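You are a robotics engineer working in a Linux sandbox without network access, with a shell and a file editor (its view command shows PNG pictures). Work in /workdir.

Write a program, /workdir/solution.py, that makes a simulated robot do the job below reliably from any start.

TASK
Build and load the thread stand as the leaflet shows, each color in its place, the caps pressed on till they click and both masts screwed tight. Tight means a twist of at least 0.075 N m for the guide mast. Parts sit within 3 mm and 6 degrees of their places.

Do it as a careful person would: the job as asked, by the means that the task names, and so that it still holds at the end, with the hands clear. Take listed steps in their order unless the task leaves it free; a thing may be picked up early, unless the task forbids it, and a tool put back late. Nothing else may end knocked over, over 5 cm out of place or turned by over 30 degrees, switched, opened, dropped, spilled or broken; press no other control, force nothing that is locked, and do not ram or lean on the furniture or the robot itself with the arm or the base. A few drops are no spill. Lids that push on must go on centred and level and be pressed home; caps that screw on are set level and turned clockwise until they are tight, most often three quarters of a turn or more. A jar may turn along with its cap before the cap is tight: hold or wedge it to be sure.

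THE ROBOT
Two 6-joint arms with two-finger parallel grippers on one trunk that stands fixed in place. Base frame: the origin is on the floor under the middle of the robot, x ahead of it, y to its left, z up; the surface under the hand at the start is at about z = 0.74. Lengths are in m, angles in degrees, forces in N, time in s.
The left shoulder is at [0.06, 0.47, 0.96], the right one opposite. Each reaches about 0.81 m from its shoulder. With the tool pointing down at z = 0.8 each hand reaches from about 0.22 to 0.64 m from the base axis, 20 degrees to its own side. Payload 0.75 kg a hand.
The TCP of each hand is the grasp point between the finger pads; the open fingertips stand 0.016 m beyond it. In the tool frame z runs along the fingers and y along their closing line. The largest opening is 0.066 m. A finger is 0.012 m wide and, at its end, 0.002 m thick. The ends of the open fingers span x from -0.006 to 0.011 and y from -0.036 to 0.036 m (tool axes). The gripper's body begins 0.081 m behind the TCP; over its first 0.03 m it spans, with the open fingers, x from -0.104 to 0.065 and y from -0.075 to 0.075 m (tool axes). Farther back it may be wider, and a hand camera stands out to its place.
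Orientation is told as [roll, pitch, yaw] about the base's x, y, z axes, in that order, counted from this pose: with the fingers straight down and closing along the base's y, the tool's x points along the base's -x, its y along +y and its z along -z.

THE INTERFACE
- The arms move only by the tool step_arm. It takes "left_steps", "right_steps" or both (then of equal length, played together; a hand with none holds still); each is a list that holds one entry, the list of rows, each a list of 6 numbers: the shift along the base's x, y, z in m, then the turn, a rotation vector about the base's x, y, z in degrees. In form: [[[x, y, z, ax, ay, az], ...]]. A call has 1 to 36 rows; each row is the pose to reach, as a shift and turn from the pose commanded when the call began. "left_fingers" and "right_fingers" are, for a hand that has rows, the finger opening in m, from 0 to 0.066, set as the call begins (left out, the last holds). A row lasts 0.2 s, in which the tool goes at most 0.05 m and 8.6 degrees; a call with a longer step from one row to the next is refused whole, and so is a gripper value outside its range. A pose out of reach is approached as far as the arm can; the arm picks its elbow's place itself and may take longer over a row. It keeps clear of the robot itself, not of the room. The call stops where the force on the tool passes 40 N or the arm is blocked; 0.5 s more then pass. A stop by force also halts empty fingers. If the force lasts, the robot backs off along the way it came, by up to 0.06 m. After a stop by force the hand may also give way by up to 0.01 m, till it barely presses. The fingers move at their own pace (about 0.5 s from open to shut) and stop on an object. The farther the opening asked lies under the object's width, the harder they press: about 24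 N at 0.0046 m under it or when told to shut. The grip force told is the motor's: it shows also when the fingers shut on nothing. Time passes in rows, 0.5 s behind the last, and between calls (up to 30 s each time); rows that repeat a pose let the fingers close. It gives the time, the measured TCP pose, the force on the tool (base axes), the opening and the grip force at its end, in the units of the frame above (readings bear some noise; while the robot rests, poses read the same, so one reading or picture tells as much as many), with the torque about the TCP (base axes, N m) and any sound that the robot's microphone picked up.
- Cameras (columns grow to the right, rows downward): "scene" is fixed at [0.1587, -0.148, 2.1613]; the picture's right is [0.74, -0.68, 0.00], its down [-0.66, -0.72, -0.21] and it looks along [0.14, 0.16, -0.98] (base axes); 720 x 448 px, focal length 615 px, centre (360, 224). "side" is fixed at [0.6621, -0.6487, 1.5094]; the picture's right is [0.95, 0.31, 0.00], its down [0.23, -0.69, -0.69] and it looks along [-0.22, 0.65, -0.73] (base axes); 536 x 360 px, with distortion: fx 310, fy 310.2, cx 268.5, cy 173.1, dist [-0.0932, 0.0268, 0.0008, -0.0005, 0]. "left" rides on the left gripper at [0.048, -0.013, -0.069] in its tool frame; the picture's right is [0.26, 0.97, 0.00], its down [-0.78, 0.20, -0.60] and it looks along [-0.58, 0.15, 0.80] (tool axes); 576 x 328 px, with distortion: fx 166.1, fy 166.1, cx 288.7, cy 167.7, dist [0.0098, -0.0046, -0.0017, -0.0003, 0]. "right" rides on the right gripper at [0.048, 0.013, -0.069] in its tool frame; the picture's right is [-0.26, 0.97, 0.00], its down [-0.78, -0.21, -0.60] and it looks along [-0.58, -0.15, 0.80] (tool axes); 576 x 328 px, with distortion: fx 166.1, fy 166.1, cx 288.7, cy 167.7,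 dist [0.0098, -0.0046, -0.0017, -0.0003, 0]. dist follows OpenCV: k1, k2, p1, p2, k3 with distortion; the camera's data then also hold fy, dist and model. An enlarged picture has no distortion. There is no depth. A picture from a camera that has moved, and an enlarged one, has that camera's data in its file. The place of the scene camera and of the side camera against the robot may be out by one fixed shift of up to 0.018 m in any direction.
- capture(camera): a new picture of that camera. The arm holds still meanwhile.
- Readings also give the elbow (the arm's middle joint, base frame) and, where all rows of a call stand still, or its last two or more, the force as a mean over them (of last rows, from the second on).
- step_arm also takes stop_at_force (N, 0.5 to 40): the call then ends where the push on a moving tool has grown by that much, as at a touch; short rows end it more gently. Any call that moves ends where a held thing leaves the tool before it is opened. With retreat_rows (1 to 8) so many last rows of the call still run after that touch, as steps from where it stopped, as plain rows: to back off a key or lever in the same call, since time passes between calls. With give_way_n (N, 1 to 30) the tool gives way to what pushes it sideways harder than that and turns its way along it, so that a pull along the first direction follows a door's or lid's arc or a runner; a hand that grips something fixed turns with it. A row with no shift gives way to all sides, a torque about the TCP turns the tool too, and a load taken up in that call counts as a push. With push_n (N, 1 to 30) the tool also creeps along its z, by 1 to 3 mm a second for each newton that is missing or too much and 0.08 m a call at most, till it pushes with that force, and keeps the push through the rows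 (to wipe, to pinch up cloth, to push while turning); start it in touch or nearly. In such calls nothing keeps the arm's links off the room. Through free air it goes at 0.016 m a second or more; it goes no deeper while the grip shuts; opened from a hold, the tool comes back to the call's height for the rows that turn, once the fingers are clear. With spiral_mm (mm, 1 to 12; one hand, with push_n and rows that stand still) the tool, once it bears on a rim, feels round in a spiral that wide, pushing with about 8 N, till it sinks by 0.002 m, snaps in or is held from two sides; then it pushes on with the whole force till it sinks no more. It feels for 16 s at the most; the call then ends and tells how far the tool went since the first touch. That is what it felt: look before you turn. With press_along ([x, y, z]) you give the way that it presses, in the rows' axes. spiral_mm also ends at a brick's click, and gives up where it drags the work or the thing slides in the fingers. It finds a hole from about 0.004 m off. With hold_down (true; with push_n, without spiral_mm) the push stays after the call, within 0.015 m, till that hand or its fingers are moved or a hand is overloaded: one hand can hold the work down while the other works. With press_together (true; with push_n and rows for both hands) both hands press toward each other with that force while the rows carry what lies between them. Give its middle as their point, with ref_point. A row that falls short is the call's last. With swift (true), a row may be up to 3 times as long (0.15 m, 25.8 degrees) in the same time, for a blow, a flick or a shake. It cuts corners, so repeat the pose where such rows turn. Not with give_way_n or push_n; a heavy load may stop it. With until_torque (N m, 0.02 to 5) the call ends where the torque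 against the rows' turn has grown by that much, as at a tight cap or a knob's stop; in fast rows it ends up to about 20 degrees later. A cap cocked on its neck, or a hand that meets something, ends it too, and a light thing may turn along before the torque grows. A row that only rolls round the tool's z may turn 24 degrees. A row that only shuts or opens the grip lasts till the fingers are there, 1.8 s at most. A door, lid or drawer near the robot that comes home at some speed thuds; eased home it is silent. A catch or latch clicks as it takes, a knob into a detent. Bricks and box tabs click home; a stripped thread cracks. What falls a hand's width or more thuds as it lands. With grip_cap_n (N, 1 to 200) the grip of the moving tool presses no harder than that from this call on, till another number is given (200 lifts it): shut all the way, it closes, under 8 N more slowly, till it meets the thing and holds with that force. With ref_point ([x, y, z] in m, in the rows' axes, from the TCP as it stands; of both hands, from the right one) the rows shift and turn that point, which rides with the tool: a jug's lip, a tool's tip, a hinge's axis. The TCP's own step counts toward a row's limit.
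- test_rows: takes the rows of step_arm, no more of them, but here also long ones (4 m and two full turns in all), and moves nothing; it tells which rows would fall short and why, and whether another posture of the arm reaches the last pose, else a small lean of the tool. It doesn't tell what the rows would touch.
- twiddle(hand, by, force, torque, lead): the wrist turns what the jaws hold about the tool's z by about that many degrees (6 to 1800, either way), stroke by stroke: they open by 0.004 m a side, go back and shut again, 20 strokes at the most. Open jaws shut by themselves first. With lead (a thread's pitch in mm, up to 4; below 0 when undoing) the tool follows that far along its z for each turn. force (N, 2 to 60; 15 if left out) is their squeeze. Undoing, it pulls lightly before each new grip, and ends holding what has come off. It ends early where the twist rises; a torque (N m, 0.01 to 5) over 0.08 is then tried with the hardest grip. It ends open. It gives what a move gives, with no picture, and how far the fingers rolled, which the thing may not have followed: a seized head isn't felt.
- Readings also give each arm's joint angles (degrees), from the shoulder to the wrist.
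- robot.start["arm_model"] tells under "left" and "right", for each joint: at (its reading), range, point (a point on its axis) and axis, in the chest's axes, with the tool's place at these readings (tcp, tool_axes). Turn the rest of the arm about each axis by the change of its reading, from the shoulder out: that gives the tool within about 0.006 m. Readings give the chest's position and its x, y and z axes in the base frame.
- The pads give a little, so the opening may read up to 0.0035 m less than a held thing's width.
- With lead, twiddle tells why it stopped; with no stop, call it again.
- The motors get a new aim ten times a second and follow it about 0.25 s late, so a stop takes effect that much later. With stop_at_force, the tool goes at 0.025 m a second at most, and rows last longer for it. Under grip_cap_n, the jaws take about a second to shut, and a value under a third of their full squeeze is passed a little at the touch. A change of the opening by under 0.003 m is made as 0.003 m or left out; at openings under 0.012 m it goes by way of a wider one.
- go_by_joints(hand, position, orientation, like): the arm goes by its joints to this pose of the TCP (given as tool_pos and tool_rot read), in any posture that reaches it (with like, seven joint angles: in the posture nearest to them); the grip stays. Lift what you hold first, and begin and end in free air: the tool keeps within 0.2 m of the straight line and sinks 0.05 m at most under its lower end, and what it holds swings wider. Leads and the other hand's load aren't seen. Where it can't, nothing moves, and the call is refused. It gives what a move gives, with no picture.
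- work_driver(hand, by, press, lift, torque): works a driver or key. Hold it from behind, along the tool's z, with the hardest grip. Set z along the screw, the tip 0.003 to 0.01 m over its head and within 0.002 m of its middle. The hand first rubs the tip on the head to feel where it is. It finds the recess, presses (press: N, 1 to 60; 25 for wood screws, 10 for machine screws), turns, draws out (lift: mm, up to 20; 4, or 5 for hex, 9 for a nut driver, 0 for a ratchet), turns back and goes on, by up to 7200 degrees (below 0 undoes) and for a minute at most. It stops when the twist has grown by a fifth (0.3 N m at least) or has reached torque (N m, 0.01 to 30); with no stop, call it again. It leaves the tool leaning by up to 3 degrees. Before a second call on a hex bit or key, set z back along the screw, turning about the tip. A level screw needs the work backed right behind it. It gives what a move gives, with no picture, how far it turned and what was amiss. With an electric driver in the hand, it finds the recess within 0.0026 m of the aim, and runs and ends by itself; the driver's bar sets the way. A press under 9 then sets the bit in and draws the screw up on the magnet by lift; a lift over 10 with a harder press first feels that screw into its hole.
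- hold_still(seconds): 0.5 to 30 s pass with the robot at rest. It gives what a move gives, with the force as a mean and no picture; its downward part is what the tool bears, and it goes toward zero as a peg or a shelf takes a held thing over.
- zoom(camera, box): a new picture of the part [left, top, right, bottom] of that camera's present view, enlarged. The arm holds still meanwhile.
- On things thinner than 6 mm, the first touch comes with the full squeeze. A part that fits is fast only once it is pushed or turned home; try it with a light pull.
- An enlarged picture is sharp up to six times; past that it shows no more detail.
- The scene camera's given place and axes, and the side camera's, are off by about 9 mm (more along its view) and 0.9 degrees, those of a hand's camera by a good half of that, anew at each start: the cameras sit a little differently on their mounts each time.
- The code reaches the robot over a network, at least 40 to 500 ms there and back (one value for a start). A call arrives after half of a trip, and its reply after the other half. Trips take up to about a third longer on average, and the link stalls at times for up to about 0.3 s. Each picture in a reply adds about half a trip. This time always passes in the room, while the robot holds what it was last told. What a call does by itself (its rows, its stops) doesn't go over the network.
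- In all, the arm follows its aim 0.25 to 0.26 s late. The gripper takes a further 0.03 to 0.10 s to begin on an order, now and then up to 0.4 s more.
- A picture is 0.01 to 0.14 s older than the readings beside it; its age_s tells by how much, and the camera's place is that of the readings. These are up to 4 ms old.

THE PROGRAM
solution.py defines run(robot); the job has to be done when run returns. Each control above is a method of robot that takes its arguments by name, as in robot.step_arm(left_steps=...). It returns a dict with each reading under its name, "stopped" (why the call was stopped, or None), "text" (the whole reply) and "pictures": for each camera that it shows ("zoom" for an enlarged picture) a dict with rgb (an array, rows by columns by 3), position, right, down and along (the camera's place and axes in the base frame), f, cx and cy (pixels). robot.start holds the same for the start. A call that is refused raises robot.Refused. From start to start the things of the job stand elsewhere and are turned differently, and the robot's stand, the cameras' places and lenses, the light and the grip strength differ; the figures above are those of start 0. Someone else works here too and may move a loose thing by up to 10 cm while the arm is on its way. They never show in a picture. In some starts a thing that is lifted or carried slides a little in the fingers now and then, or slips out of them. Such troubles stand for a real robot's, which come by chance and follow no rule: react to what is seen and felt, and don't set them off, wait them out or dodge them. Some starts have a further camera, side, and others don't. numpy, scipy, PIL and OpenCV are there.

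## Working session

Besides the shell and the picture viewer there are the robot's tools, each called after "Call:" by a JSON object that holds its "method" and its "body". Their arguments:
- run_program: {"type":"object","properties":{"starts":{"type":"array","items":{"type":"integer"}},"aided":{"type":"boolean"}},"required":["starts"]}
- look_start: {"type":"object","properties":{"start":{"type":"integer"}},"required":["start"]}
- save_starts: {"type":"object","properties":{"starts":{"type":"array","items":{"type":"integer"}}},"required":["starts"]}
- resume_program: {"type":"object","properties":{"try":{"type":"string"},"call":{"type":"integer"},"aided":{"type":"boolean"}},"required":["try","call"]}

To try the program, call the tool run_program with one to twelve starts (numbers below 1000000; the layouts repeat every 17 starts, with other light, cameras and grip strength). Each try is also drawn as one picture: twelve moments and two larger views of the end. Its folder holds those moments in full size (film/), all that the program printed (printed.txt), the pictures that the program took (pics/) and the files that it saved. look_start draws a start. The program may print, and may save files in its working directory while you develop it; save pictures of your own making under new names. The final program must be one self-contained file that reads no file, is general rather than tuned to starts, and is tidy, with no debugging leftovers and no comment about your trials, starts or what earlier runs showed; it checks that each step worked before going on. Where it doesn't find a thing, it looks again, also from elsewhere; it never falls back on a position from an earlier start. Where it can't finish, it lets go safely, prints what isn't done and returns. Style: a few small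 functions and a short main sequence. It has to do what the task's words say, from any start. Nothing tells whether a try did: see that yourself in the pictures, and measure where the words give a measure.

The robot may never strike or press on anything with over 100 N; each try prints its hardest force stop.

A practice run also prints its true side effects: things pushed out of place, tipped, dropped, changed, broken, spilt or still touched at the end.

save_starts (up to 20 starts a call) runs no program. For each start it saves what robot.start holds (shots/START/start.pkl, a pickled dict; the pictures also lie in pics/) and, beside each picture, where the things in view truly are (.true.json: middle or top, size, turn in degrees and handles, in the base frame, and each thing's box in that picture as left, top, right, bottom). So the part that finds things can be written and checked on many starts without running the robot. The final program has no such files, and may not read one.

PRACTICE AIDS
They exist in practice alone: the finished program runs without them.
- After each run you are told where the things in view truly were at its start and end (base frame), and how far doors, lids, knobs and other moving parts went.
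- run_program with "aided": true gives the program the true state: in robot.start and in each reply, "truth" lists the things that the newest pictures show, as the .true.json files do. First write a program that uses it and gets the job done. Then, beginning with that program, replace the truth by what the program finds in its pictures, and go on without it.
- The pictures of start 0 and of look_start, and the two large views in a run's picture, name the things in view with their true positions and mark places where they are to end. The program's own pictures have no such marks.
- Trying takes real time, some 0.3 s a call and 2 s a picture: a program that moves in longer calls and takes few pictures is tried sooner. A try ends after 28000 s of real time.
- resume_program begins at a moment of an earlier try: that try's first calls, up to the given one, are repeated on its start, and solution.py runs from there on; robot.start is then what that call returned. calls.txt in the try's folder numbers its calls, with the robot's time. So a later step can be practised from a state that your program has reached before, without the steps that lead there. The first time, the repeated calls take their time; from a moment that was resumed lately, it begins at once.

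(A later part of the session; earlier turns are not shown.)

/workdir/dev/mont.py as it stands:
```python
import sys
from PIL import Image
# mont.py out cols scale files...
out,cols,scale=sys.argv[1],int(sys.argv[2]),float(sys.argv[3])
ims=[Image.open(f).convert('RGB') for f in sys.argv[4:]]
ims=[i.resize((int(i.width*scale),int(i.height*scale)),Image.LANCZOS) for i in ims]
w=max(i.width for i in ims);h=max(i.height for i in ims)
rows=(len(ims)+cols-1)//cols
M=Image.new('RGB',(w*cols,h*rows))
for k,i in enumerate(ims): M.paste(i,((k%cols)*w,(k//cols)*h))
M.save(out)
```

View /tmp/m.png

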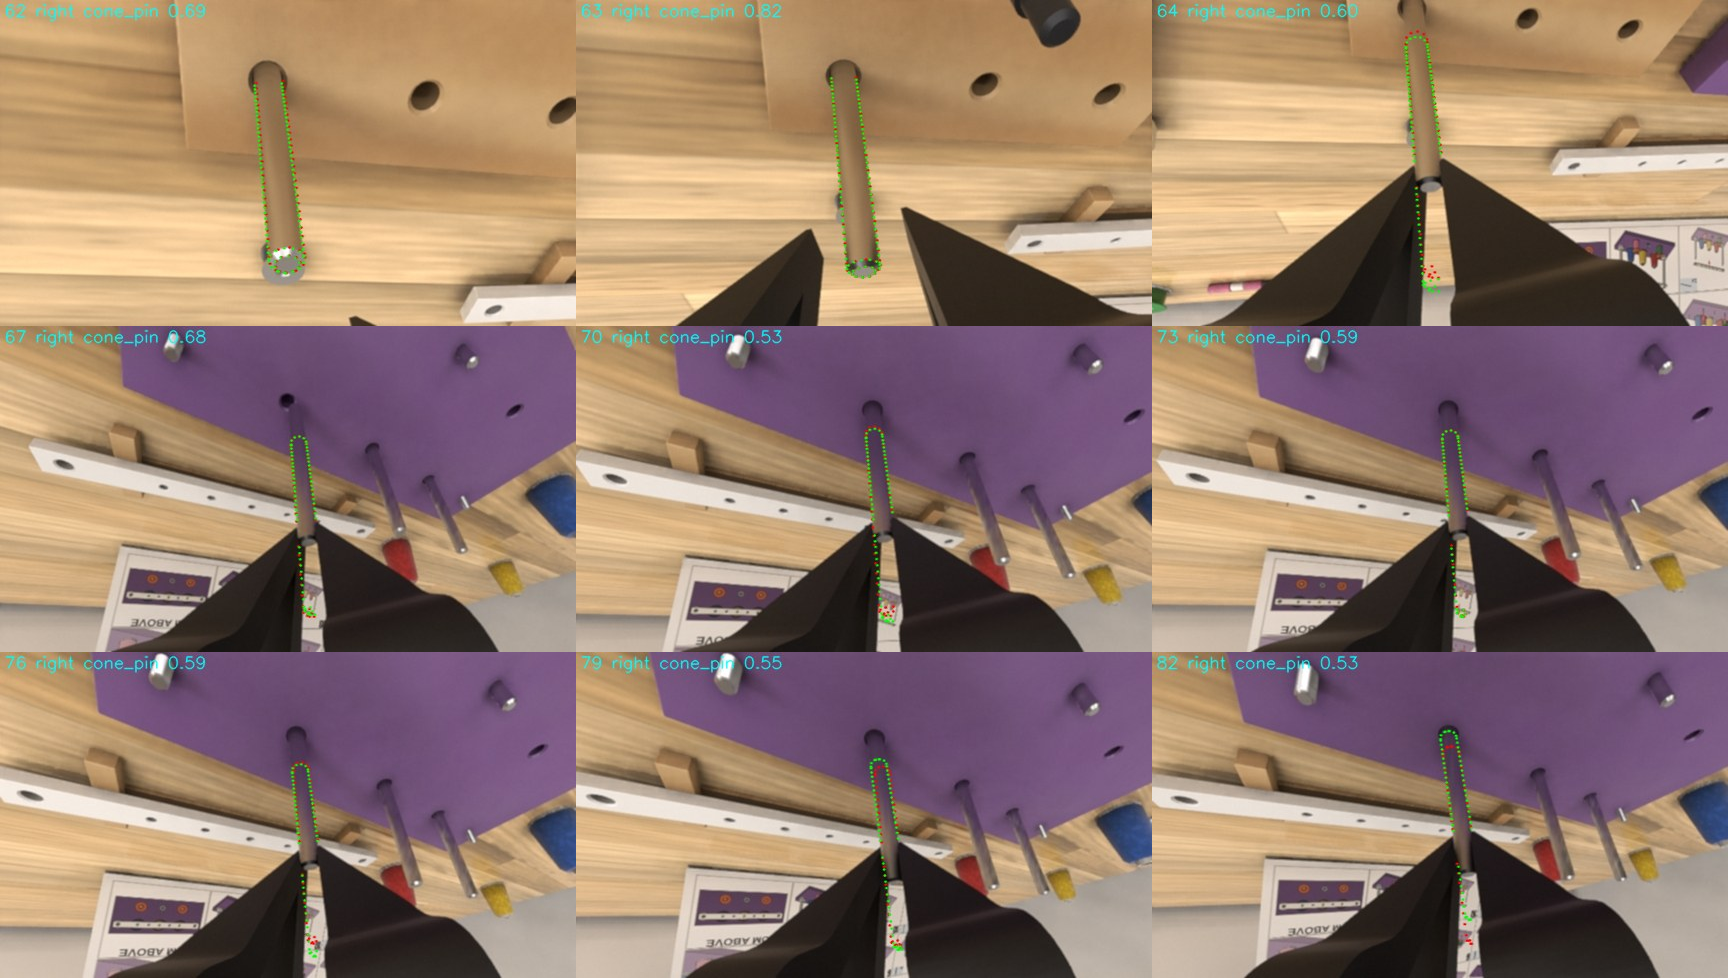

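```bash
cd /workdir; show(){ f=runs/037_start$1/trace.txt; n=$(grep -n "Trying\|Giving" $f | head -1 | cut -d: -f1); l=$(head -$n $f | grep -n "== leg" | tail -${2:-2} | head -1 | cut -d: -f1); echo "--- $1"; sed -n "${l},${n}p" $f | grep -v " base n" | cut -c1-${4:-120} | head -${3:-14}; }; show 71; show 73; show 75; show 77; show 68 2 24; show 57 2 20 330
```

```text
--- 71
#63 == leg cone pin right cost 0.7 goal  t110
   see 50 #65 r cone_pin n97 sh 0.80 sur 0.5 d[-0.1 -0.2 -1.2] r[-0.1 0.2 -0.0]
   see 51 #67 r cone_pin n94 sh 0.84 sur 0.5 d[0.3 0.1 -0.6] r[0.2 0.5 0.0]
#68 at [0.6 0.9 -1.3]
#69 grip cone pin 6.5
   see 52 #71 r cone_pin n104 sh 0.80 sur 1.0 d[0.3 -0.3 -0.4] r[0.0 0.4 0.2]
#71 == leg cone pin right cost 0.3 goal held t122
   see 55 #74 r cone_pin n80 sh 0.70 sur 0.8 d[0.3 0.0 -0.5] r[0.1 0.4 -0.2]
   see 58 #77 r cone_pin n81 sh 0.58 sur 0.9 d[0.3 -0.0 -0.6] r[0.1 0.8 -0.2]
#77 over [0.7 -1.9 19.0]
   see 61 #80 r cone_pin n80 sh 0.52 sur 0.7 d[0.1 0.0 -0.3] r[0.1 0.6 -0.4]
   see 62 #80 r cone_pin n66 sh 0.53 sur 1.1 d[3.9 -0.4 19.2] r[-0.1 -2.4 0.1] MOVED 26
#80 over [5.4 2.9 34.9]
   see 65 #83 r cone_pin n82 sh 0.37 sur 1.2 d[-0.3 0.1 4.3] r[-0.2 -1.7 -3.6]
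--- 73
#36 == leg cone pin right cost 0.7 goal  t87
   see 31 #39 r cone_pin n95 sh 0.83 sur 1.9 d[1.8 -0.5 -3.5] r[0.2 0.3 0.0]
   see 32 #41 r cone_pin n94 sh 0.78 sur 0.6 d[0.3 -0.2 -0.9] r[0.1 0.5 -0.0]
#42 at [-0.4 0.6 0.1]
#43 grip cone pin 6.5
   see 33 #45 r cone_pin n78 sh 0.64 sur 1.0 d[0.4 -0.3 0.1] r[0.1 0.0 0.0]
#45 == leg cone pin right cost 0.3 goal held t108
   see 36 #48 r cone_pin n61 sh 0.60 sur 0.6 d[1.0 -0.1 -1.7] r[0.0 -0.6 0.2]
   see 39 #51 r cone_pin n62 sh 0.50 sur 0.3 d[0.5 -0.0 -1.0] r[0.0 -0.4 0.3]
   see 40 #51 r cone_pin n40 sh 0.58 sur 1.6 d[2.8 -0.5 29.9] r[-0.0 -1.6 0.1] MOVED 144
#51 over [2.6 1.6 54.1]
   see 43 #54 r cone_pin n29 sh 0.35 sur 0.5 d[1.0 0.0 -0.0] r[-0.0 -1.6 0.4]
   see 44 #54 r cone_pin n29 sh 0.39 sur 0.2 d[1.3 -0.0 1.3] r[-0.0 -2.1 0.0]
#54 over [3.8 2.6 27.6]
--- 75
#36 == leg cone pin right cost 4.0 goal  t74
#39 swung right [0.0 -0.7 0.6 -2.9 -0.3 3.0]
   see 31 #41 r cone_pin n81 sh 0.93 sur 1.3 d[0.9 0.2 -2.9] r[0.1 0.0 0.1]
   see 32 #43 r cone_pin n87 sh 0.93 sur 0.6 d[0.4 -0.5 -0.0] r[0.2 0.3 -0.0]
#44 at [1.2 0.6 -0.4]
#45 grip cone pin 6.4
   see 33 #47 r cone_pin n94 sh 0.87 sur 0.5 d[-0.6 0.6 0.1] r[0.9 0.9 0.2]
#47 == leg cone pin right cost 2.8 goal held t97
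#49 swung right [-0.0 -0.0 0.3 1.6 0.5 -1.6]
   see 36 #52 r cone_pin n93 sh 0.74 sur 0.9 d[-0.4 0.3 0.5] r[1.0 1.2 -0.3]
   see 39 #55 r cone_pin n92 sh 0.75 sur 0.9 d[-0.4 0.2 0.4] r[0.9 1.0 -0.4]
#55 over [0.9 0.7 24.4]
#56 read [3.7 3.4 12.6] [-10.7 -12.5 10.3]
   see 42 #58 r cone_pin n99 sh 0.72 sur 1.5 d[-3.6 2.8 0.5] r[2.8 3.4 -0.0] MOVED 55
--- 77
#86 == leg cone pin right cost 0.6 goal  t136
   see 68 #88 r cone_pin n117 sh 0.56 sur 0.9 d[-1.4 0.7 -0.4] r[-0.1 0.2 -0.0]
   see 69 #90 r cone_pin n110 sh 0.68 sur 0.4 d[-0.3 -0.1 -0.4] r[0.1 0.4 -0.0]
#91 at [-0.4 -0.7 -0.7]
#92 grip cone pin 6.5
   see 70 #94 r cone_pin n122 sh 0.52 sur 0.4 d[0.4 0.3 0.3] r[0.3 -0.4 0.0]
   see 71 #94 r cone_pin n82 sh 0.50 sur 2.3 d[1.2 -0.3 47.6] r[0.1 0.1 -0.0] MOVED 483
#94 == leg cone pin right cost 0.4 goal held t149
   see 74 #97 r cone_pin n93 sh 0.68 sur 0.7 d[0.9 0.1 -0.6] r[0.2 0.0 -0.1]
   see 77 #100 r cone_pin n91 sh 0.59 sur 0.5 d[0.3 -0.1 -0.4] r[0.0 0.2 0.2]
#100 over [2.5 -2.0 24.6]
   see 80 #103 r cone_pin n94 sh 0.51 sur 0.2 d[-0.2 -0.0 0.1] r[-0.0 0.0 -0.0]
   see 81 #103 r cone_pin n77 sh 0.52 sur 1.2 d[0.8 -0.1 21.3] r[0.0 0.5 0.0]
#103 over [0.7 2.9 20.6]
--- 68
#83 == leg cone pin right cost 0.7 goal  t139
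   see 61 #85 r cone_pin n99 sh 0.82 sur 0.7 d[0.1 -1.0 -0.9] r[-0.3 0.1 0.0]
   see 62 #87 r cone_pin n97 sh 0.85 sur 0.2 d[0.0 -0.1 -0.1] r[-0.1 0.3 0.0]
#88 at [0.9 -0.1 -0.7]
#89 grip cone pin 6.6
   see 63 #91 r cone_pin n89 sh 0.75 sur 0.5 d[-0.2 -0.2 -0.1] r[0.1 0.2 0.0]
#91 == leg cone pin right cost 0.4 goal held t152
   see 66 #94 r cone_pin n63 sh 0.78 sur 0.9 d[0.3 0.2 -0.7] r[-0.4 0.3 -0.1]
   see 69 #97 r cone_pin n63 sh 0.67 sur 0.7 d[0.2 0.1 -0.2] r[-0.5 0.4 -0.2]
#97 over [0.7 1.9 25.2]
   see 72 #100 r cone_pin n66 sh 0.49 sur 1.4 d[-2.1 -2.5 -2.1] r[-2.7 2.2 -0.1] MOVED 82
   see 73 #100 r cone_pin n47 sh 0.54 sur 1.8 d[1.2 1.0 33.9] r[2.2 -1.7 -0.1] MOVED 147
#100 over [0.9 1.0 51.9]
#101 read [7.1 7.3 28.8] [-16.1 -17.3 17.8]
   see 76 #103 r cone_pin n47 sh 0.35 sur 1.5 d[-2.1 -2.8 1.6] r[-2.2 1.7 0.3] MOVED 4
   see 77 #103 r cone_pin n42 sh 0.68 sur 1.6 d[10.3 13.1 1.3] r[12.4 -9.7 0.4] MOVED 166
#103 seen [19.4 18.8 33.3] entry 13
   see 80 #107 r cone_pin n50 sh 0.46 sur 1.0 d[0.4 0.6 9.4] r[0.3 0.5 3.5]
   see 81 #107 r cone_pin n52 sh 0.45 sur 0.4 d[0.3 0.4 10.1] r[0.8 -0.5 0.5]
#107 over [-6.0 -7.7 41.5]
   see 84 #110 r cone_pin n65 sh 0.33 sur 3.9 d[-6.9 -8.7 1.8] r[-3.8 3.5 2.2] MOVED 62
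   see 85 #110 r cone_pin n37 sh 0.39 sur 1.0 d[6.2 7.8 7.3] r[5.6 -4.2 1.7] MOVED 28
#110 over [-7.9 -9.2 31.8]
   see 88 #113 r cone_pin n32 sh 0.44 sur 3.9 d[7.3 9.0 -1.2] r[5.8 -4.3 1.8] MOVED 47
--- 57
#58 == leg cone pin right cost 0.8 goal  t129
   see 48 #60 r cone_pin n114 sh 0.67 sur 0.5 d[0.1 0.6 -0.5] r[0.1 0.1 -0.0]
   see 49 #62 r cone_pin n110 sh 0.72 sur 0.4 d[0.2 -0.2 -0.3] r[-0.0 0.0 -0.0]
#63 at [-0.0 0.4 -0.6]
#64 grip cone pin 6.5
   see 50 #66 r cone_pin n95 sh 0.64 sur 0.3 d[0.2 -0.3 -0.3] r[-0.1 -0.1 0.0]
#66 == leg cone pin right cost 0.5 goal held t145
   see 53 #69 r cone_pin n71 sh 0.62 sur 0.6 d[0.4 0.0 -0.5] r[0.1 0.2 0.2]
   see 56 #72 r cone_pin n74 sh 0.49 sur 0.5 d[0.2 0.0 -0.4] r[0.1 0.2 0.1]
   see 57 #72 r cone_pin n45 sh 0.63 sur 2.3 d[3.2 -0.5 41.9] r[0.0 -8.4 -0.0] MOVED 365
#72 over [4.0 -0.1 63.2]
   see 60 #75 r cone_pin n47 sh 0.28 sur 2.7 d[2.9 0.4 0.3] r[-0.9 0.2 -12.5]
   see 61 #75 r cone_pin n38 sh 0.60 sur 1.4 d[12.2 -0.1 -5.1] r[-0.0 -3.0 -0.6] MOVED 71
#75 over [13.7 11.9 34.4]
   see 64 #78 r cone_pin n43 sh 0.50 sur 1.2 d[0.5 -0.0 6.5] r[-0.0 -0.3 -0.1] MOVED 133
   see 65 #78 r cone_pin n31 sh 0.85 sur 2.1 d[1.2 -0.3 44.2] r[-0.0 -0.5 -0.3] MOVED 959
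#78 over [8.5 6.4 75.7]
#79 TEXT ['stops so far: 1, the hardest at 40 N', 'stopped in row 17 (right hand): the force on the tool passed its limit at 40 N (the readings are from after the stop); the commanded pose is now the measured one']
   drive #79 r t169 slack [ 0.25  4.09  0.54  0.19 -2.26 -0.12] err [ 0.11  2.99  0.94 -0.01 -2.01  0.08] F [8.0 6.4 5.6] w 6.5 stopped in row 17 (right hand): the force on the tool passed its limit at 40 N (the readings are from after the stop); the commanded pose is now the measured one
Trying again, as the right hand was stopped: stopped in row 17 (right hand): the force on the tool passed its limit at 40 N (the readings are from after the stop); the commanded pose is now the measured one.
```

```bash
cd /workdir; r=runs/037_start; python dev/mont.py /tmp/m.png 3 1 ${r}57/see_0050.jpg ${r}57/see_0056.jpg ${r}57/see_0057.jpg ${r}73/see_0033.jpg ${r}73/see_0039.jpg ${r}77/see_0070.jpg ${r}68/see_0069.jpg ${r}68/see_0072.jpg ${r}71/see_0061.jpg ${r}75/see_0039.jpg ${r}75/see_0042.jpg ${r}77/see_0080.jpg
```

```text
(no output)
```

View /tmp/m.png

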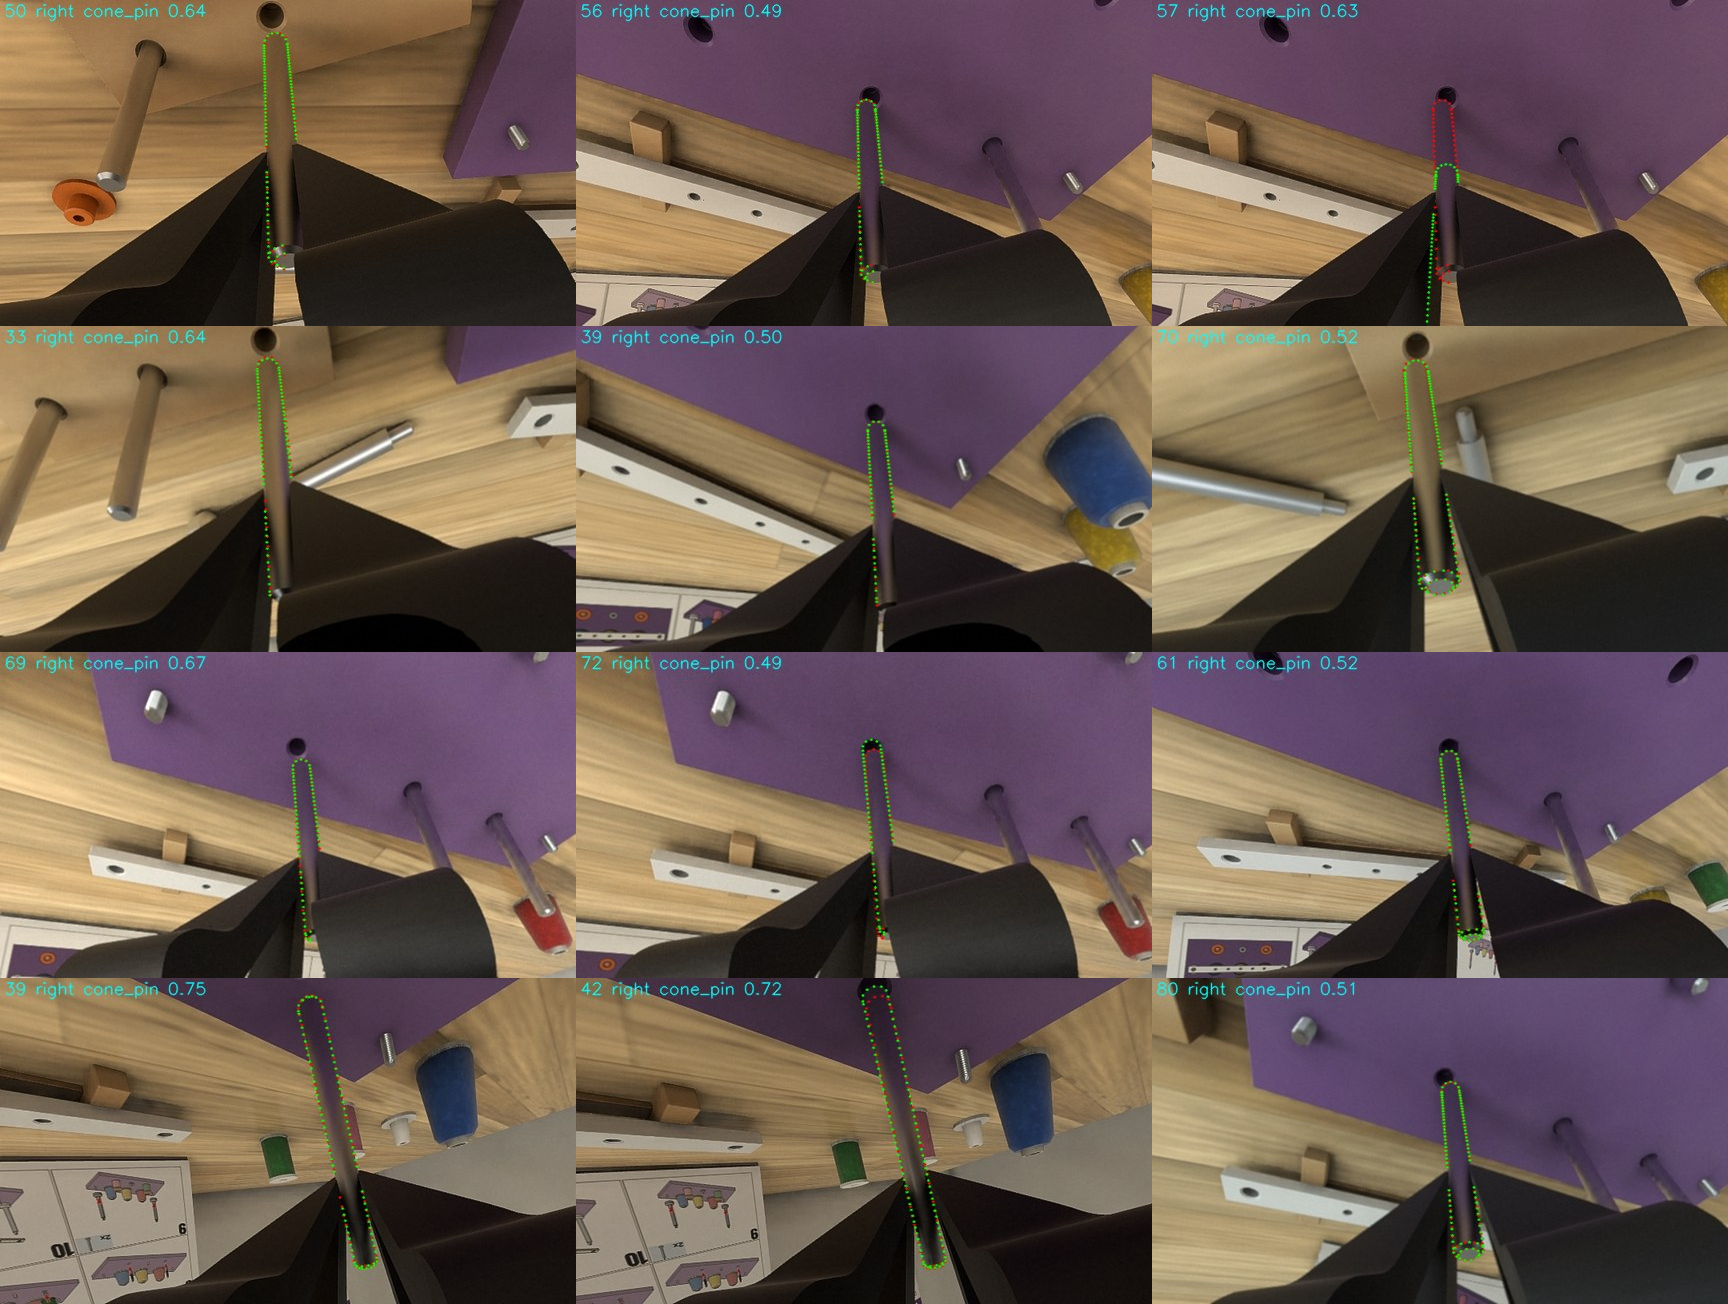

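```bash
cd /workdir; show(){ f=runs/037_start$1/trace.txt; n=$(grep -n "$2" $f | head -1 | cut -d: -f1); l=$(head -$n $f | grep -n "== leg" | tail -${3:-2} | head -1 | cut -d: -f1); echo "--- $1"; sed -n "${l},${n}p" $f | grep -v "${5:-zzz}" | cut -c1-120 | tail -${4:-16}; }; show 67 "Trying again, as the red cone" 2 18; show 65 "Trying again, as the red cone" 2 18; show 76 "Trying" 1 8;  show 67 "Trying again, as the seat does" 1 16 " base n"; echo; tail -32 runs/037_start69/trace.txt | grep -v " s " | cut -c1-110
```

```text
--- 67
#309 == leg red cone left cost 2.4 goal  t438
#312 swung left [0.0 -1.1 0.5 3.0 -0.6 -2.9]
   see 253 #314 l cone n218 sh 0.78 sur 2.0 d[-0.6 0.9 -0.8] r[0.3 0.3 -3.9]
   see 254 #316 l cone n187 sh 0.75 sur 1.6 d[-0.1 0.4 -0.7] r[0.1 0.3 -2.3]
#317 at [2.6 -0.8 -0.3]
#318 grip red cone 35.4
   see 255 #320 l cone n175 sh 0.67 sur 0.4 d[0.1 -0.3 -0.3] r[-0.4 -0.1 -0.0]
#320 == leg red cone left cost 2.0 goal held t460
#322 swung left [0.1 -0.0 0.1 -0.6 0.5 0.5]
   see 256 #324 l base n3 sh 0.00 sur 0.0 d[0.0 0.0 0.0] r[0.0 0.0 0.0]
   see 257 #324 l base n3 sh 0.00 sur 0.0 d[0.0 0.0 0.0] r[0.0 0.0 0.0]
   see 258 #325 l base n4 sh 0.00 sur 0.0 d[0.0 0.0 0.0] r[0.0 0.0 0.0]
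   see 259 #325 l cone_pin n0 sh 0.00 sur 0.0 d[0.0 0.0 0.0] r[0.0 0.0 0.0]
   see 260 #325 l seat n0 sh 0.00 sur 0.0 d[0.0 0.0 0.0] r[0.0 0.0 0.0]
   see 261 #325 l cone n176 sh 0.66 sur 0.5 d[0.1 -0.0 -0.0] r[-0.1 0.1 -1.1]
Trying again, as the red cone or its place is not where it was.
--- 65
#278 == leg red cone left cost 4.6 goal  t477
#281 swung left [0.0 -0.1 0.2 0.5 -0.5 -0.3]
   see 223 #283 l cone n210 sh 0.84 sur 0.9 d[-0.0 0.5 -0.1] r[0.2 0.1 -0.6]
   see 224 #285 l cone n224 sh 0.70 sur 1.4 d[-0.6 0.1 -0.7] r[0.0 0.1 -0.3]
#286 at [0.7 -0.3 0.7]
#287 grip red cone 35.2
   see 225 #289 l cone n173 sh 0.74 sur 0.4 d[0.8 -0.9 0.3] r[-0.6 -0.4 -0.2]
#289 == leg red cone left cost 5.2 goal held t500
#291 swung left [-0.1 -0.5 0.3 -0.2 0.5 0.2]
   see 226 #293 l base n3 sh 0.00 sur 0.0 d[0.0 0.0 0.0] r[0.0 0.0 0.0]
   see 227 #293 l base n3 sh 0.00 sur 0.0 d[0.0 0.0 0.0] r[0.0 0.0 0.0]
   see 228 #294 l base n5 sh 0.00 sur 0.0 d[0.0 0.0 0.0] r[0.0 0.0 0.0]
   see 229 #294 l cone_pin n9 sh 0.00 sur 0.0 d[0.0 0.0 0.0] r[0.0 0.0 0.0]
   see 230 #294 l seat n0 sh 0.00 sur 0.0 d[0.0 0.0 0.0] r[0.0 0.0 0.0]
   see 231 #294 l cone n171 sh 0.72 sur 0.3 d[0.2 -0.1 -0.0] r[-0.1 -0.2 -0.5]
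Trying again, as the red cone or its place is not where it was.
--- 76
#391 == leg cap right cost 3.6 goal  t624
   see 313 #393 r cap n180 sh 0.87 sur 1.2 d[-0.8 -0.1 0.1] r[-0.3 -0.1 0.1]
   see 314 #395 r cap n67 sh 0.38 sur 0.4 d[-1.6 -0.0 0.1] r[-0.0 -0.0 0.3]
   see 315 #395 r cap n67 sh 0.39 sur 0.4 d[-1.9 -0.1 0.2] r[-0.0 -0.1 0.2]
Trying again, as the cap is not where it was.
--- 67
#203 == leg seat left cost 4.6 goal held t299
#205 swung left [0.1 0.0 -0.3 -0.4 0.2 0.2]
   see 156 #208 l cone_pin n26 sh 0.82 sur 0.4 d[0.0 0.0 0.3] r[-0.4 0.7 0.0]
   see 157 #208 l seat n174 sh 0.65 sur 0.4 d[0.1 -0.1 -0.2] r[0.1 0.2 -0.8]
   see 160 #211 l cone_pin n28 sh 0.75 sur 0.8 d[0.2 -0.1 -0.0] r[1.4 0.2 -0.0]
   see 161 #211 l seat n175 sh 0.65 sur 0.7 d[0.0 -0.0 -0.0] r[0.0 -0.1 -0.3]
#211 over [-0.6 0.6 82.7]
#212 read [0.7 2.0 61.4] [-0.2 0.2 3.3]
   see 164 #214 l cone_pin n17 sh 0.93 sur 0.7 d[0.1 -0.0 -0.0] r[-0.3 1.4 0.0] MOVED 10
   see 165 #214 l seat n221 sh 0.64 sur 0.1 d[-0.0 0.0 0.0] r[-0.0 0.0 0.0]
#214 seen [0.7 1.8 61.7] entry 77
#215 down [0.5 -0.6 1.0] [-9.4 7.9 12.2]
   see 168 #219 l cone_pin n46 sh 0.80 sur 3.0 d[-0.5 -0.2 3.8] r[5.7 0.1 0.1] MOVED 5
   see 169 #219 l seat n125 sh 0.36 sur 1.9 d[-0.6 1.1 -2.3] r[0.3 -0.8 0.1]
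#219 left seat [0.0 0.0 0.0] tilt [4.6 -3.4]
Trying again, as the seat does not sit in its place.

#11 scan reel |135,128,74,71,65,63,51
#11 scan mast |106,109,76,73,72,73,70
#11 scan bobbin |141,99,95,73,67
#11 scan mast |105,109,76,73,72,73,70
   see 18 #13 r finger n82 sh 1.00 sur 1.7 d[-2.5 -1.2 -0.9] r[-0.4 0.4 0.3]
   see 19 #14 r base n274 sh 0.64 sur 1.5 d[16.6 10.3 -0.6] r[-0.4 -2.1 -4.0]
   see 20 #16 r base n247 sh 0.63 sur 1.2 d[-2.1 -1.6 2.2] r[-0.5 0.8 -0.1]
   see 21 #18 r base n256 sh 0.58 sur 0.3 d[0.1 0.4 -0.3] r[0.1 -0.1 0.1]
   see 22 #21 l finger n76 sh 0.99 sur 1.9 d[-3.2 -0.3 5.3] r[0.6 0.1 0.0]
   see 23 #22 l base n259 sh 0.60 sur 2.9 d[8.7 8.7 3.6] r[3.0 3.0 1.3]
   see 24 #24 l base n280 sh 0.57 sur 8.1 d[-1.4 -9.5 -1.0] r[-1.2 -3.7 1.1] MOVED 9
   see 25 #24 l base n280 sh 0.59 sur 7.4 d[-1.2 -9.5 -0.8] r[-1.2 -3.9 1.1] MOVED 14
   see 26 #27 r base n266 sh 0.65 sur 0.3 d[-0.0 0.0 -0.0] r[-0.0 0.0 0.1]
   see 27 #30 l base n273 sh 0.54 sur 9.4 d[5.1 8.2 19.0] r[1.7 -2.7 -1.3]
   see 28 #30 l base n273 sh 0.56 sur 9.1 d[5.1 8.3 19.0] r[1.6 -3.0 -1.3]
   see 29 #33 r base n265 sh 0.64 sur 0.2 d[-0.0 0.1 -0.1] r[0.0 -0.0 0.0]
   see 30 #36 l base n286 sh 0.38 sur 2.5 d[-0.4 -7.4 1.2] r[-0.4 -0.3 0.9] MOVED 4
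   see 31 #36 l base n277 sh 0.60 sur 7.3 d[-4.9 -7.6 -0.1] r[-0.4 -3.3 1.0] MOVED 27
   see 32 #39 r base n261 sh 0.62 sur 0.2 d[-0.0 0.1 0.1] r[-0.0 0.0 0.0]
   see 33 #42 l base n226 sh 0.46 sur 3.9 d[1.6 5.1 6.4] r[0.7 0.1 -0.3]
   see 34 #42 l base n226 sh 0.47 sur 3.6 d[1.6 5.1 6.5] r[0.7 0.1 -0.3]
   see 35 #45 r base n267 sh 0.65 sur 0.4 d[0.1 0.1 0.1] r[0.0 0.1 0.0]
   see 36 #48 l base n270 sh 0.57 sur 7.9 d[1.6 -8.6 -0.9] r[-1.3 -4.2 0.7] MOVED 5
   see 37 #48 l base n270 sh 0.57 sur 7.3 d[1.7 -8.6 -0.7] r[-1.3 -4.3 0.7] MOVED 8
   see 38 #51 r base n267 sh 0.65 sur 0.2 d[-0.0 0.1 0.1] r[0.0 -0.0 0.0]
Giving up, as the left camera does not find its fingers or the base. Not in place: guide, cap, cap, cone, cone
```

```bash
cd /workdir; r=runs/037_start; python dev/mont.py /tmp/m.png 3 1 ${r}67/see_0256.jpg ${r}67/see_0261.jpg ${r}76/see_0313.jpg ${r}76/see_0314.jpg ${r}67/see_0168.jpg ${r}67/see_0169.jpg ${r}69/see_0022.jpg ${r}69/see_0023.jpg ${r}69/see_0024.jpg
```

```text
(no output)
```

View /tmp/m.png

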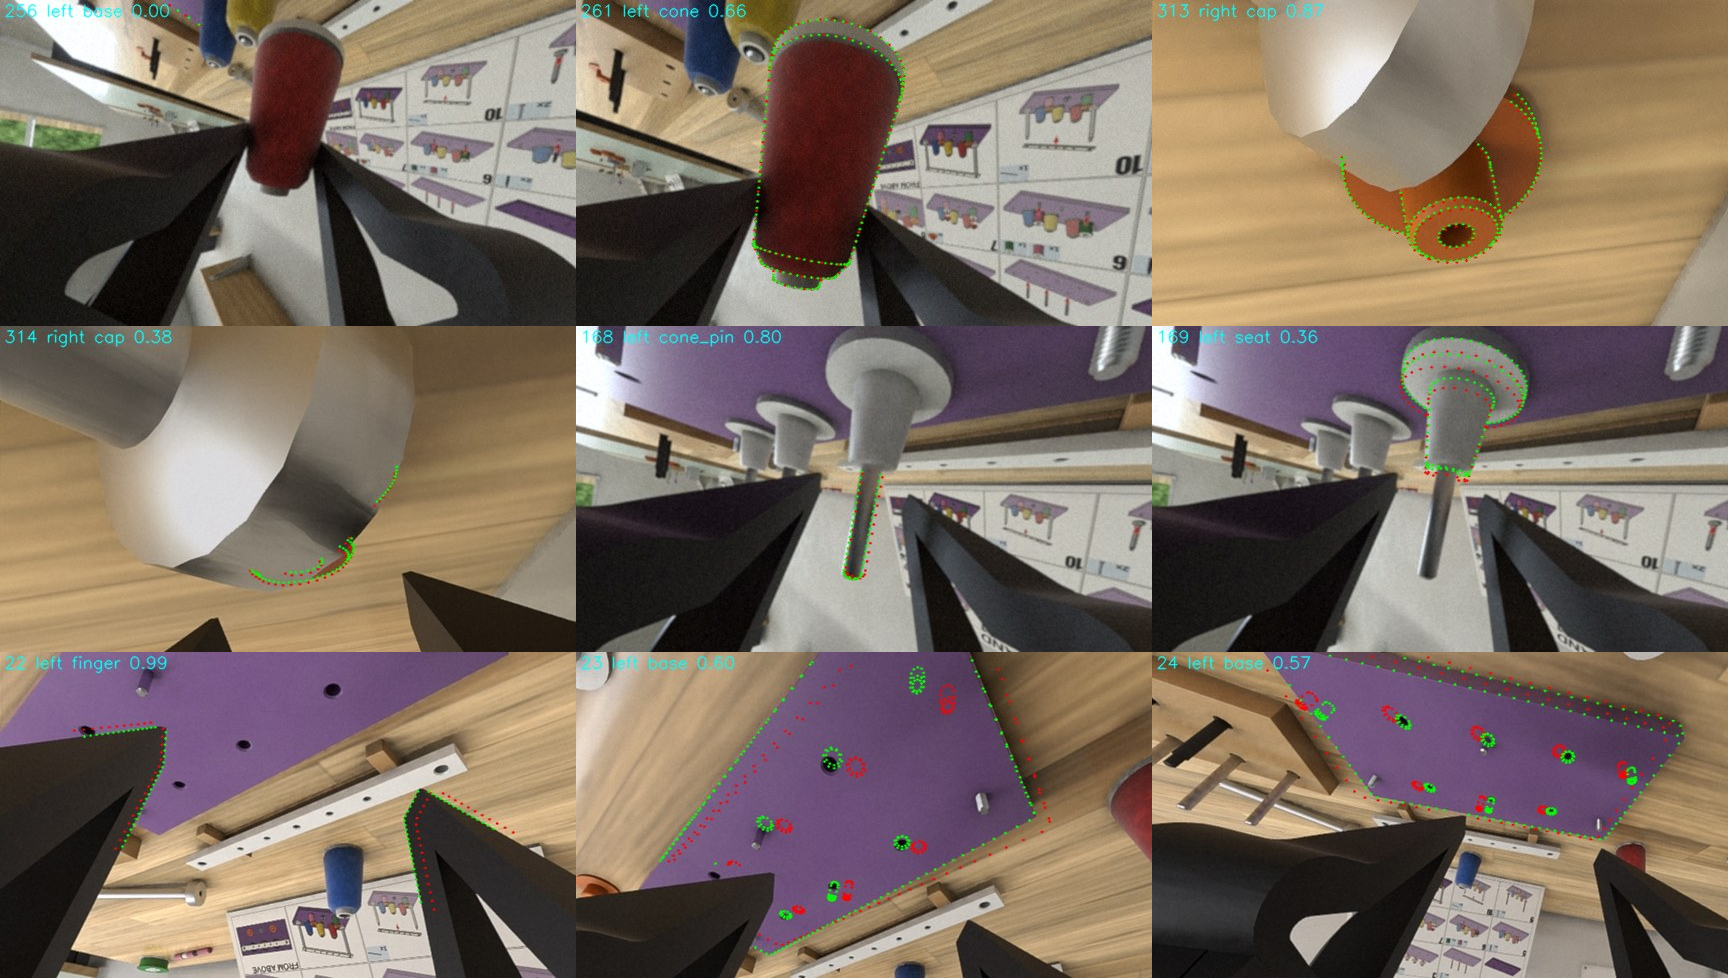

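```bash
cd /workdir; f=runs/037_start65/trace.txt; n=$(grep -n "mast does not sit" $f | head -1 | cut -d: -f1); awk -v n=$n 'NR<=n+1' $f | awk '/CK masts/{p=1} p' | grep -v " base n" | cut -c1-130 | head -50; echo ---72; f=runs/037_start72/trace.txt; n=$(grep -n "stops so far" $f | head -1 | cut -d: -f1); sed -n "$((n-8)),$((n+6))p" $f | cut -c1-260; echo ---77;  f=runs/037_start77/trace.txt; grep -n "== leg\|Trying\|left the tool" $f | sed -n '/red cone/,$p' | cut -c1-200 | head -14
```

```text
CK masts call 569
#569 == leg mast right cost 1.7 stop  t947
#571 swung right [-0.1 1.2 0.2 -0.1 -0.5 -0.0]
   see 449 #573 r mast n153 sh 0.50 sur 3.0 d[6.7 2.4 -4.8] r[-0.2 -0.3 -0.0] MOVED 13
   see 450 #575 r mast n190 sh 0.58 sur 3.5 d[2.2 0.1 -6.1] r[0.2 -1.6 0.1]
#576 at [-1.3 -0.3 -1.2]
#577 grip mast 12.8
   see 451 #579 r mast n182 sh 0.59 sur 1.2 d[1.0 0.8 2.3] r[0.7 -0.5 0.1]
#579 == leg mast right cost 1.0 stop held t966
#581 swung right [-0.3 -0.7 0.2 0.5 0.6 -0.6]
   see 452 #583 r mast n191 sh 0.57 sur 2.3 d[-0.4 0.0 -2.7] r[-0.2 1.4 -2.1] MOVED 18
   see 453 #585 r mast n192 sh 0.57 sur 1.7 d[0.2 0.0 5.1] r[-0.2 -0.0 3.5]
#585 over [0.4 -2.3 9.0]
#586 read [1.1 -1.4 -2.0] [-6.2 -11.1 3.7]
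   see 454 #587 r mast n189 sh 0.57 sur 1.2 d[-1.0 0.1 -2.5] r[-0.1 0.5 1.5] MOVED 5
#587 seen [0.2 -1.9 -4.6] entry 0
   see 455 #590 r mast n209 sh 0.12 sur 5.4 d[-7.1 -13.6 0.7] r[-4.1 0.9 0.9] MOVED 35
   see 456 #590 r mast n191 sh 0.16 sur 6.1 d[-7.3 -17.5 -0.5] r[-6.1 0.5 1.2] MOVED 61
#590 left mast [0.2 -1.9 -4.6] tilt [0.2 0.1]
Trying again, as the mast does not sit in its place.
#591 TEXT ['heard: thud, thud']
---72
   see 408 #597 l base n135 sh 0.90 sur 2.2 d[-0.7 0.9 0.7] r[-0.1 0.5 0.1]
   see 409 #598 l base n79 sh 0.91 sur 0.9 d[0.2 -0.2 0.1] r[0.0 0.1 0.0]
   see 410 #598 l mast n153 sh 0.89 sur 0.7 d[-0.0 0.2 -0.3] r[0.9 -0.7 0.0]
#598 left mast [-0.1 -0.0 -0.2] tilt [0.6 -0.4]
#598 == leg mast right cost 0.9 stop  t1046
   see 411 #601 r mast n135 sh 0.44 sur 1.0 d[4.0 -1.6 -2.5] r[-0.1 0.4 -0.0]
   see 412 #603 r mast n139 sh 0.59 sur 3.8 d[-2.4 -1.1 0.5] r[-1.4 -0.3 -0.1] MOVED 12
#604 at [1.1 -2.0 -3.1]
#605 TEXT ['stops so far: 1, the hardest at 62 N', 'stopped in row 1 (right hand): the force on the tool passed its limit at 62 N (the readings are from after the stop); the commanded pose is now the measured one']
#605 grip mast 12.5
#606 TEXT ['stops so far: 1, the hardest at 62 N']
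   see 413 #607 r mast n126 sh 0.37 sur 2.4 d[-2.6 -0.4 -0.7] r[-0.4 6.6 0.7] MOVED 40
#607 == leg mast right cost 0.2 stop held t1063
#608 TEXT ['stops so far: 1, the hardest at 62 N']
#609 TEXT ['stops so far: 1, the hardest at 62 N']
---77
629:#507 == leg red cone left cost 0.9 goal  t764
635:#515 == leg red cone left cost 0.3 goal held t778
636:#516 TEXT ['stopped in row 12 (left hand): the held thing left the tool; the commanded pose is now the measured one']
637:   drive #516 l t783 slack [ 0.06  0.71 -0.12 -0.55  0.14  0.24] err [ 0.23 -0.39  0.28 -0.75  0.39  0.44] F [1.8 -1.8 0.2] w 0.0 stopped in row 12 (left hand): the held thing left the tool; the c
638:Trying again, as the left hand was stopped: stopped in row 12 (left hand): the held thing left the tool; the commanded pose is now the measured one.
741:Trying again, as the red cone was not found.
841:Trying again, as the red cone was not found.
942:Trying again, as the red cone was not found.
1042:Trying again, as the red cone was not found.
1143:Trying again, as the red cone was not found.
1245:Trying again, as the red cone was not found.
1346:Trying again, as the red cone was not found.
1446:Trying again, as the red cone was not found.
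1549:Trying again, as the red cone was not found.
```

```bash
cd /workdir; r=runs/037_start; python dev/mont.py /tmp/m.png 3 1 ${r}65/see_0449.jpg ${r}65/see_0450.jpg ${r}65/see_0451.jpg ${r}65/see_0453.jpg ${r}65/see_0454.jpg ${r}65/see_0455.jpg ${r}72/see_0411.jpg ${r}72/see_0412.jpg ${r}72/see_0413.jpg; f=runs/037_start77/trace.txt; grep -n "== leg\|Trying\|heard" $f | cut -c1-150 | sed -n '20,42p'
```

```text
392:#302 == leg cone pin right cost 0.4 goal  t435
399:#312 == leg cone pin right cost 0.2 goal held t451
416:#325 == leg seat right cost 1.8 goal  t464
422:#333 == leg seat right cost 0.8 goal held t480
444:#347 == leg seat left cost 3.2 goal  t500
452:#358 == leg seat left cost 2.8 goal held t523
455:Trying again, as the left hand was stopped: stopped in row 1 (left hand): the held thing left the tool; the commanded pose is now the measured one
475:#378 == leg seat left cost 3.3 goal  t557
482:#388 == leg seat left cost 2.6 goal held t573
505:#404 == leg seat left cost 1.1 goal  t595
512:#414 == leg seat left cost 0.6 goal held t614
540:#433 == leg blue cone left cost 0.7 stop  t641
547:#443 == leg blue cone left cost 0.3 stop held t660
556:#452 == leg blue cone right cost 0.6 goal  t674
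563:#463 == leg blue cone right cost 0.5 goal held t696
595:#480 == leg yellow cone left cost 2.1 goal  t718
602:#491 == leg yellow cone left cost 1.9 goal held t742
629:#507 == leg red cone left cost 0.9 goal  t764
635:#515 == leg red cone left cost 0.3 goal held t778
638:Trying again, as the left hand was stopped: stopped in row 12 (left hand): the held thing left the tool; the commanded pose is now the measured on
741:Trying again, as the red cone was not found.
841:Trying again, as the red cone was not found.
942:Trying again, as the red cone was not found.
```

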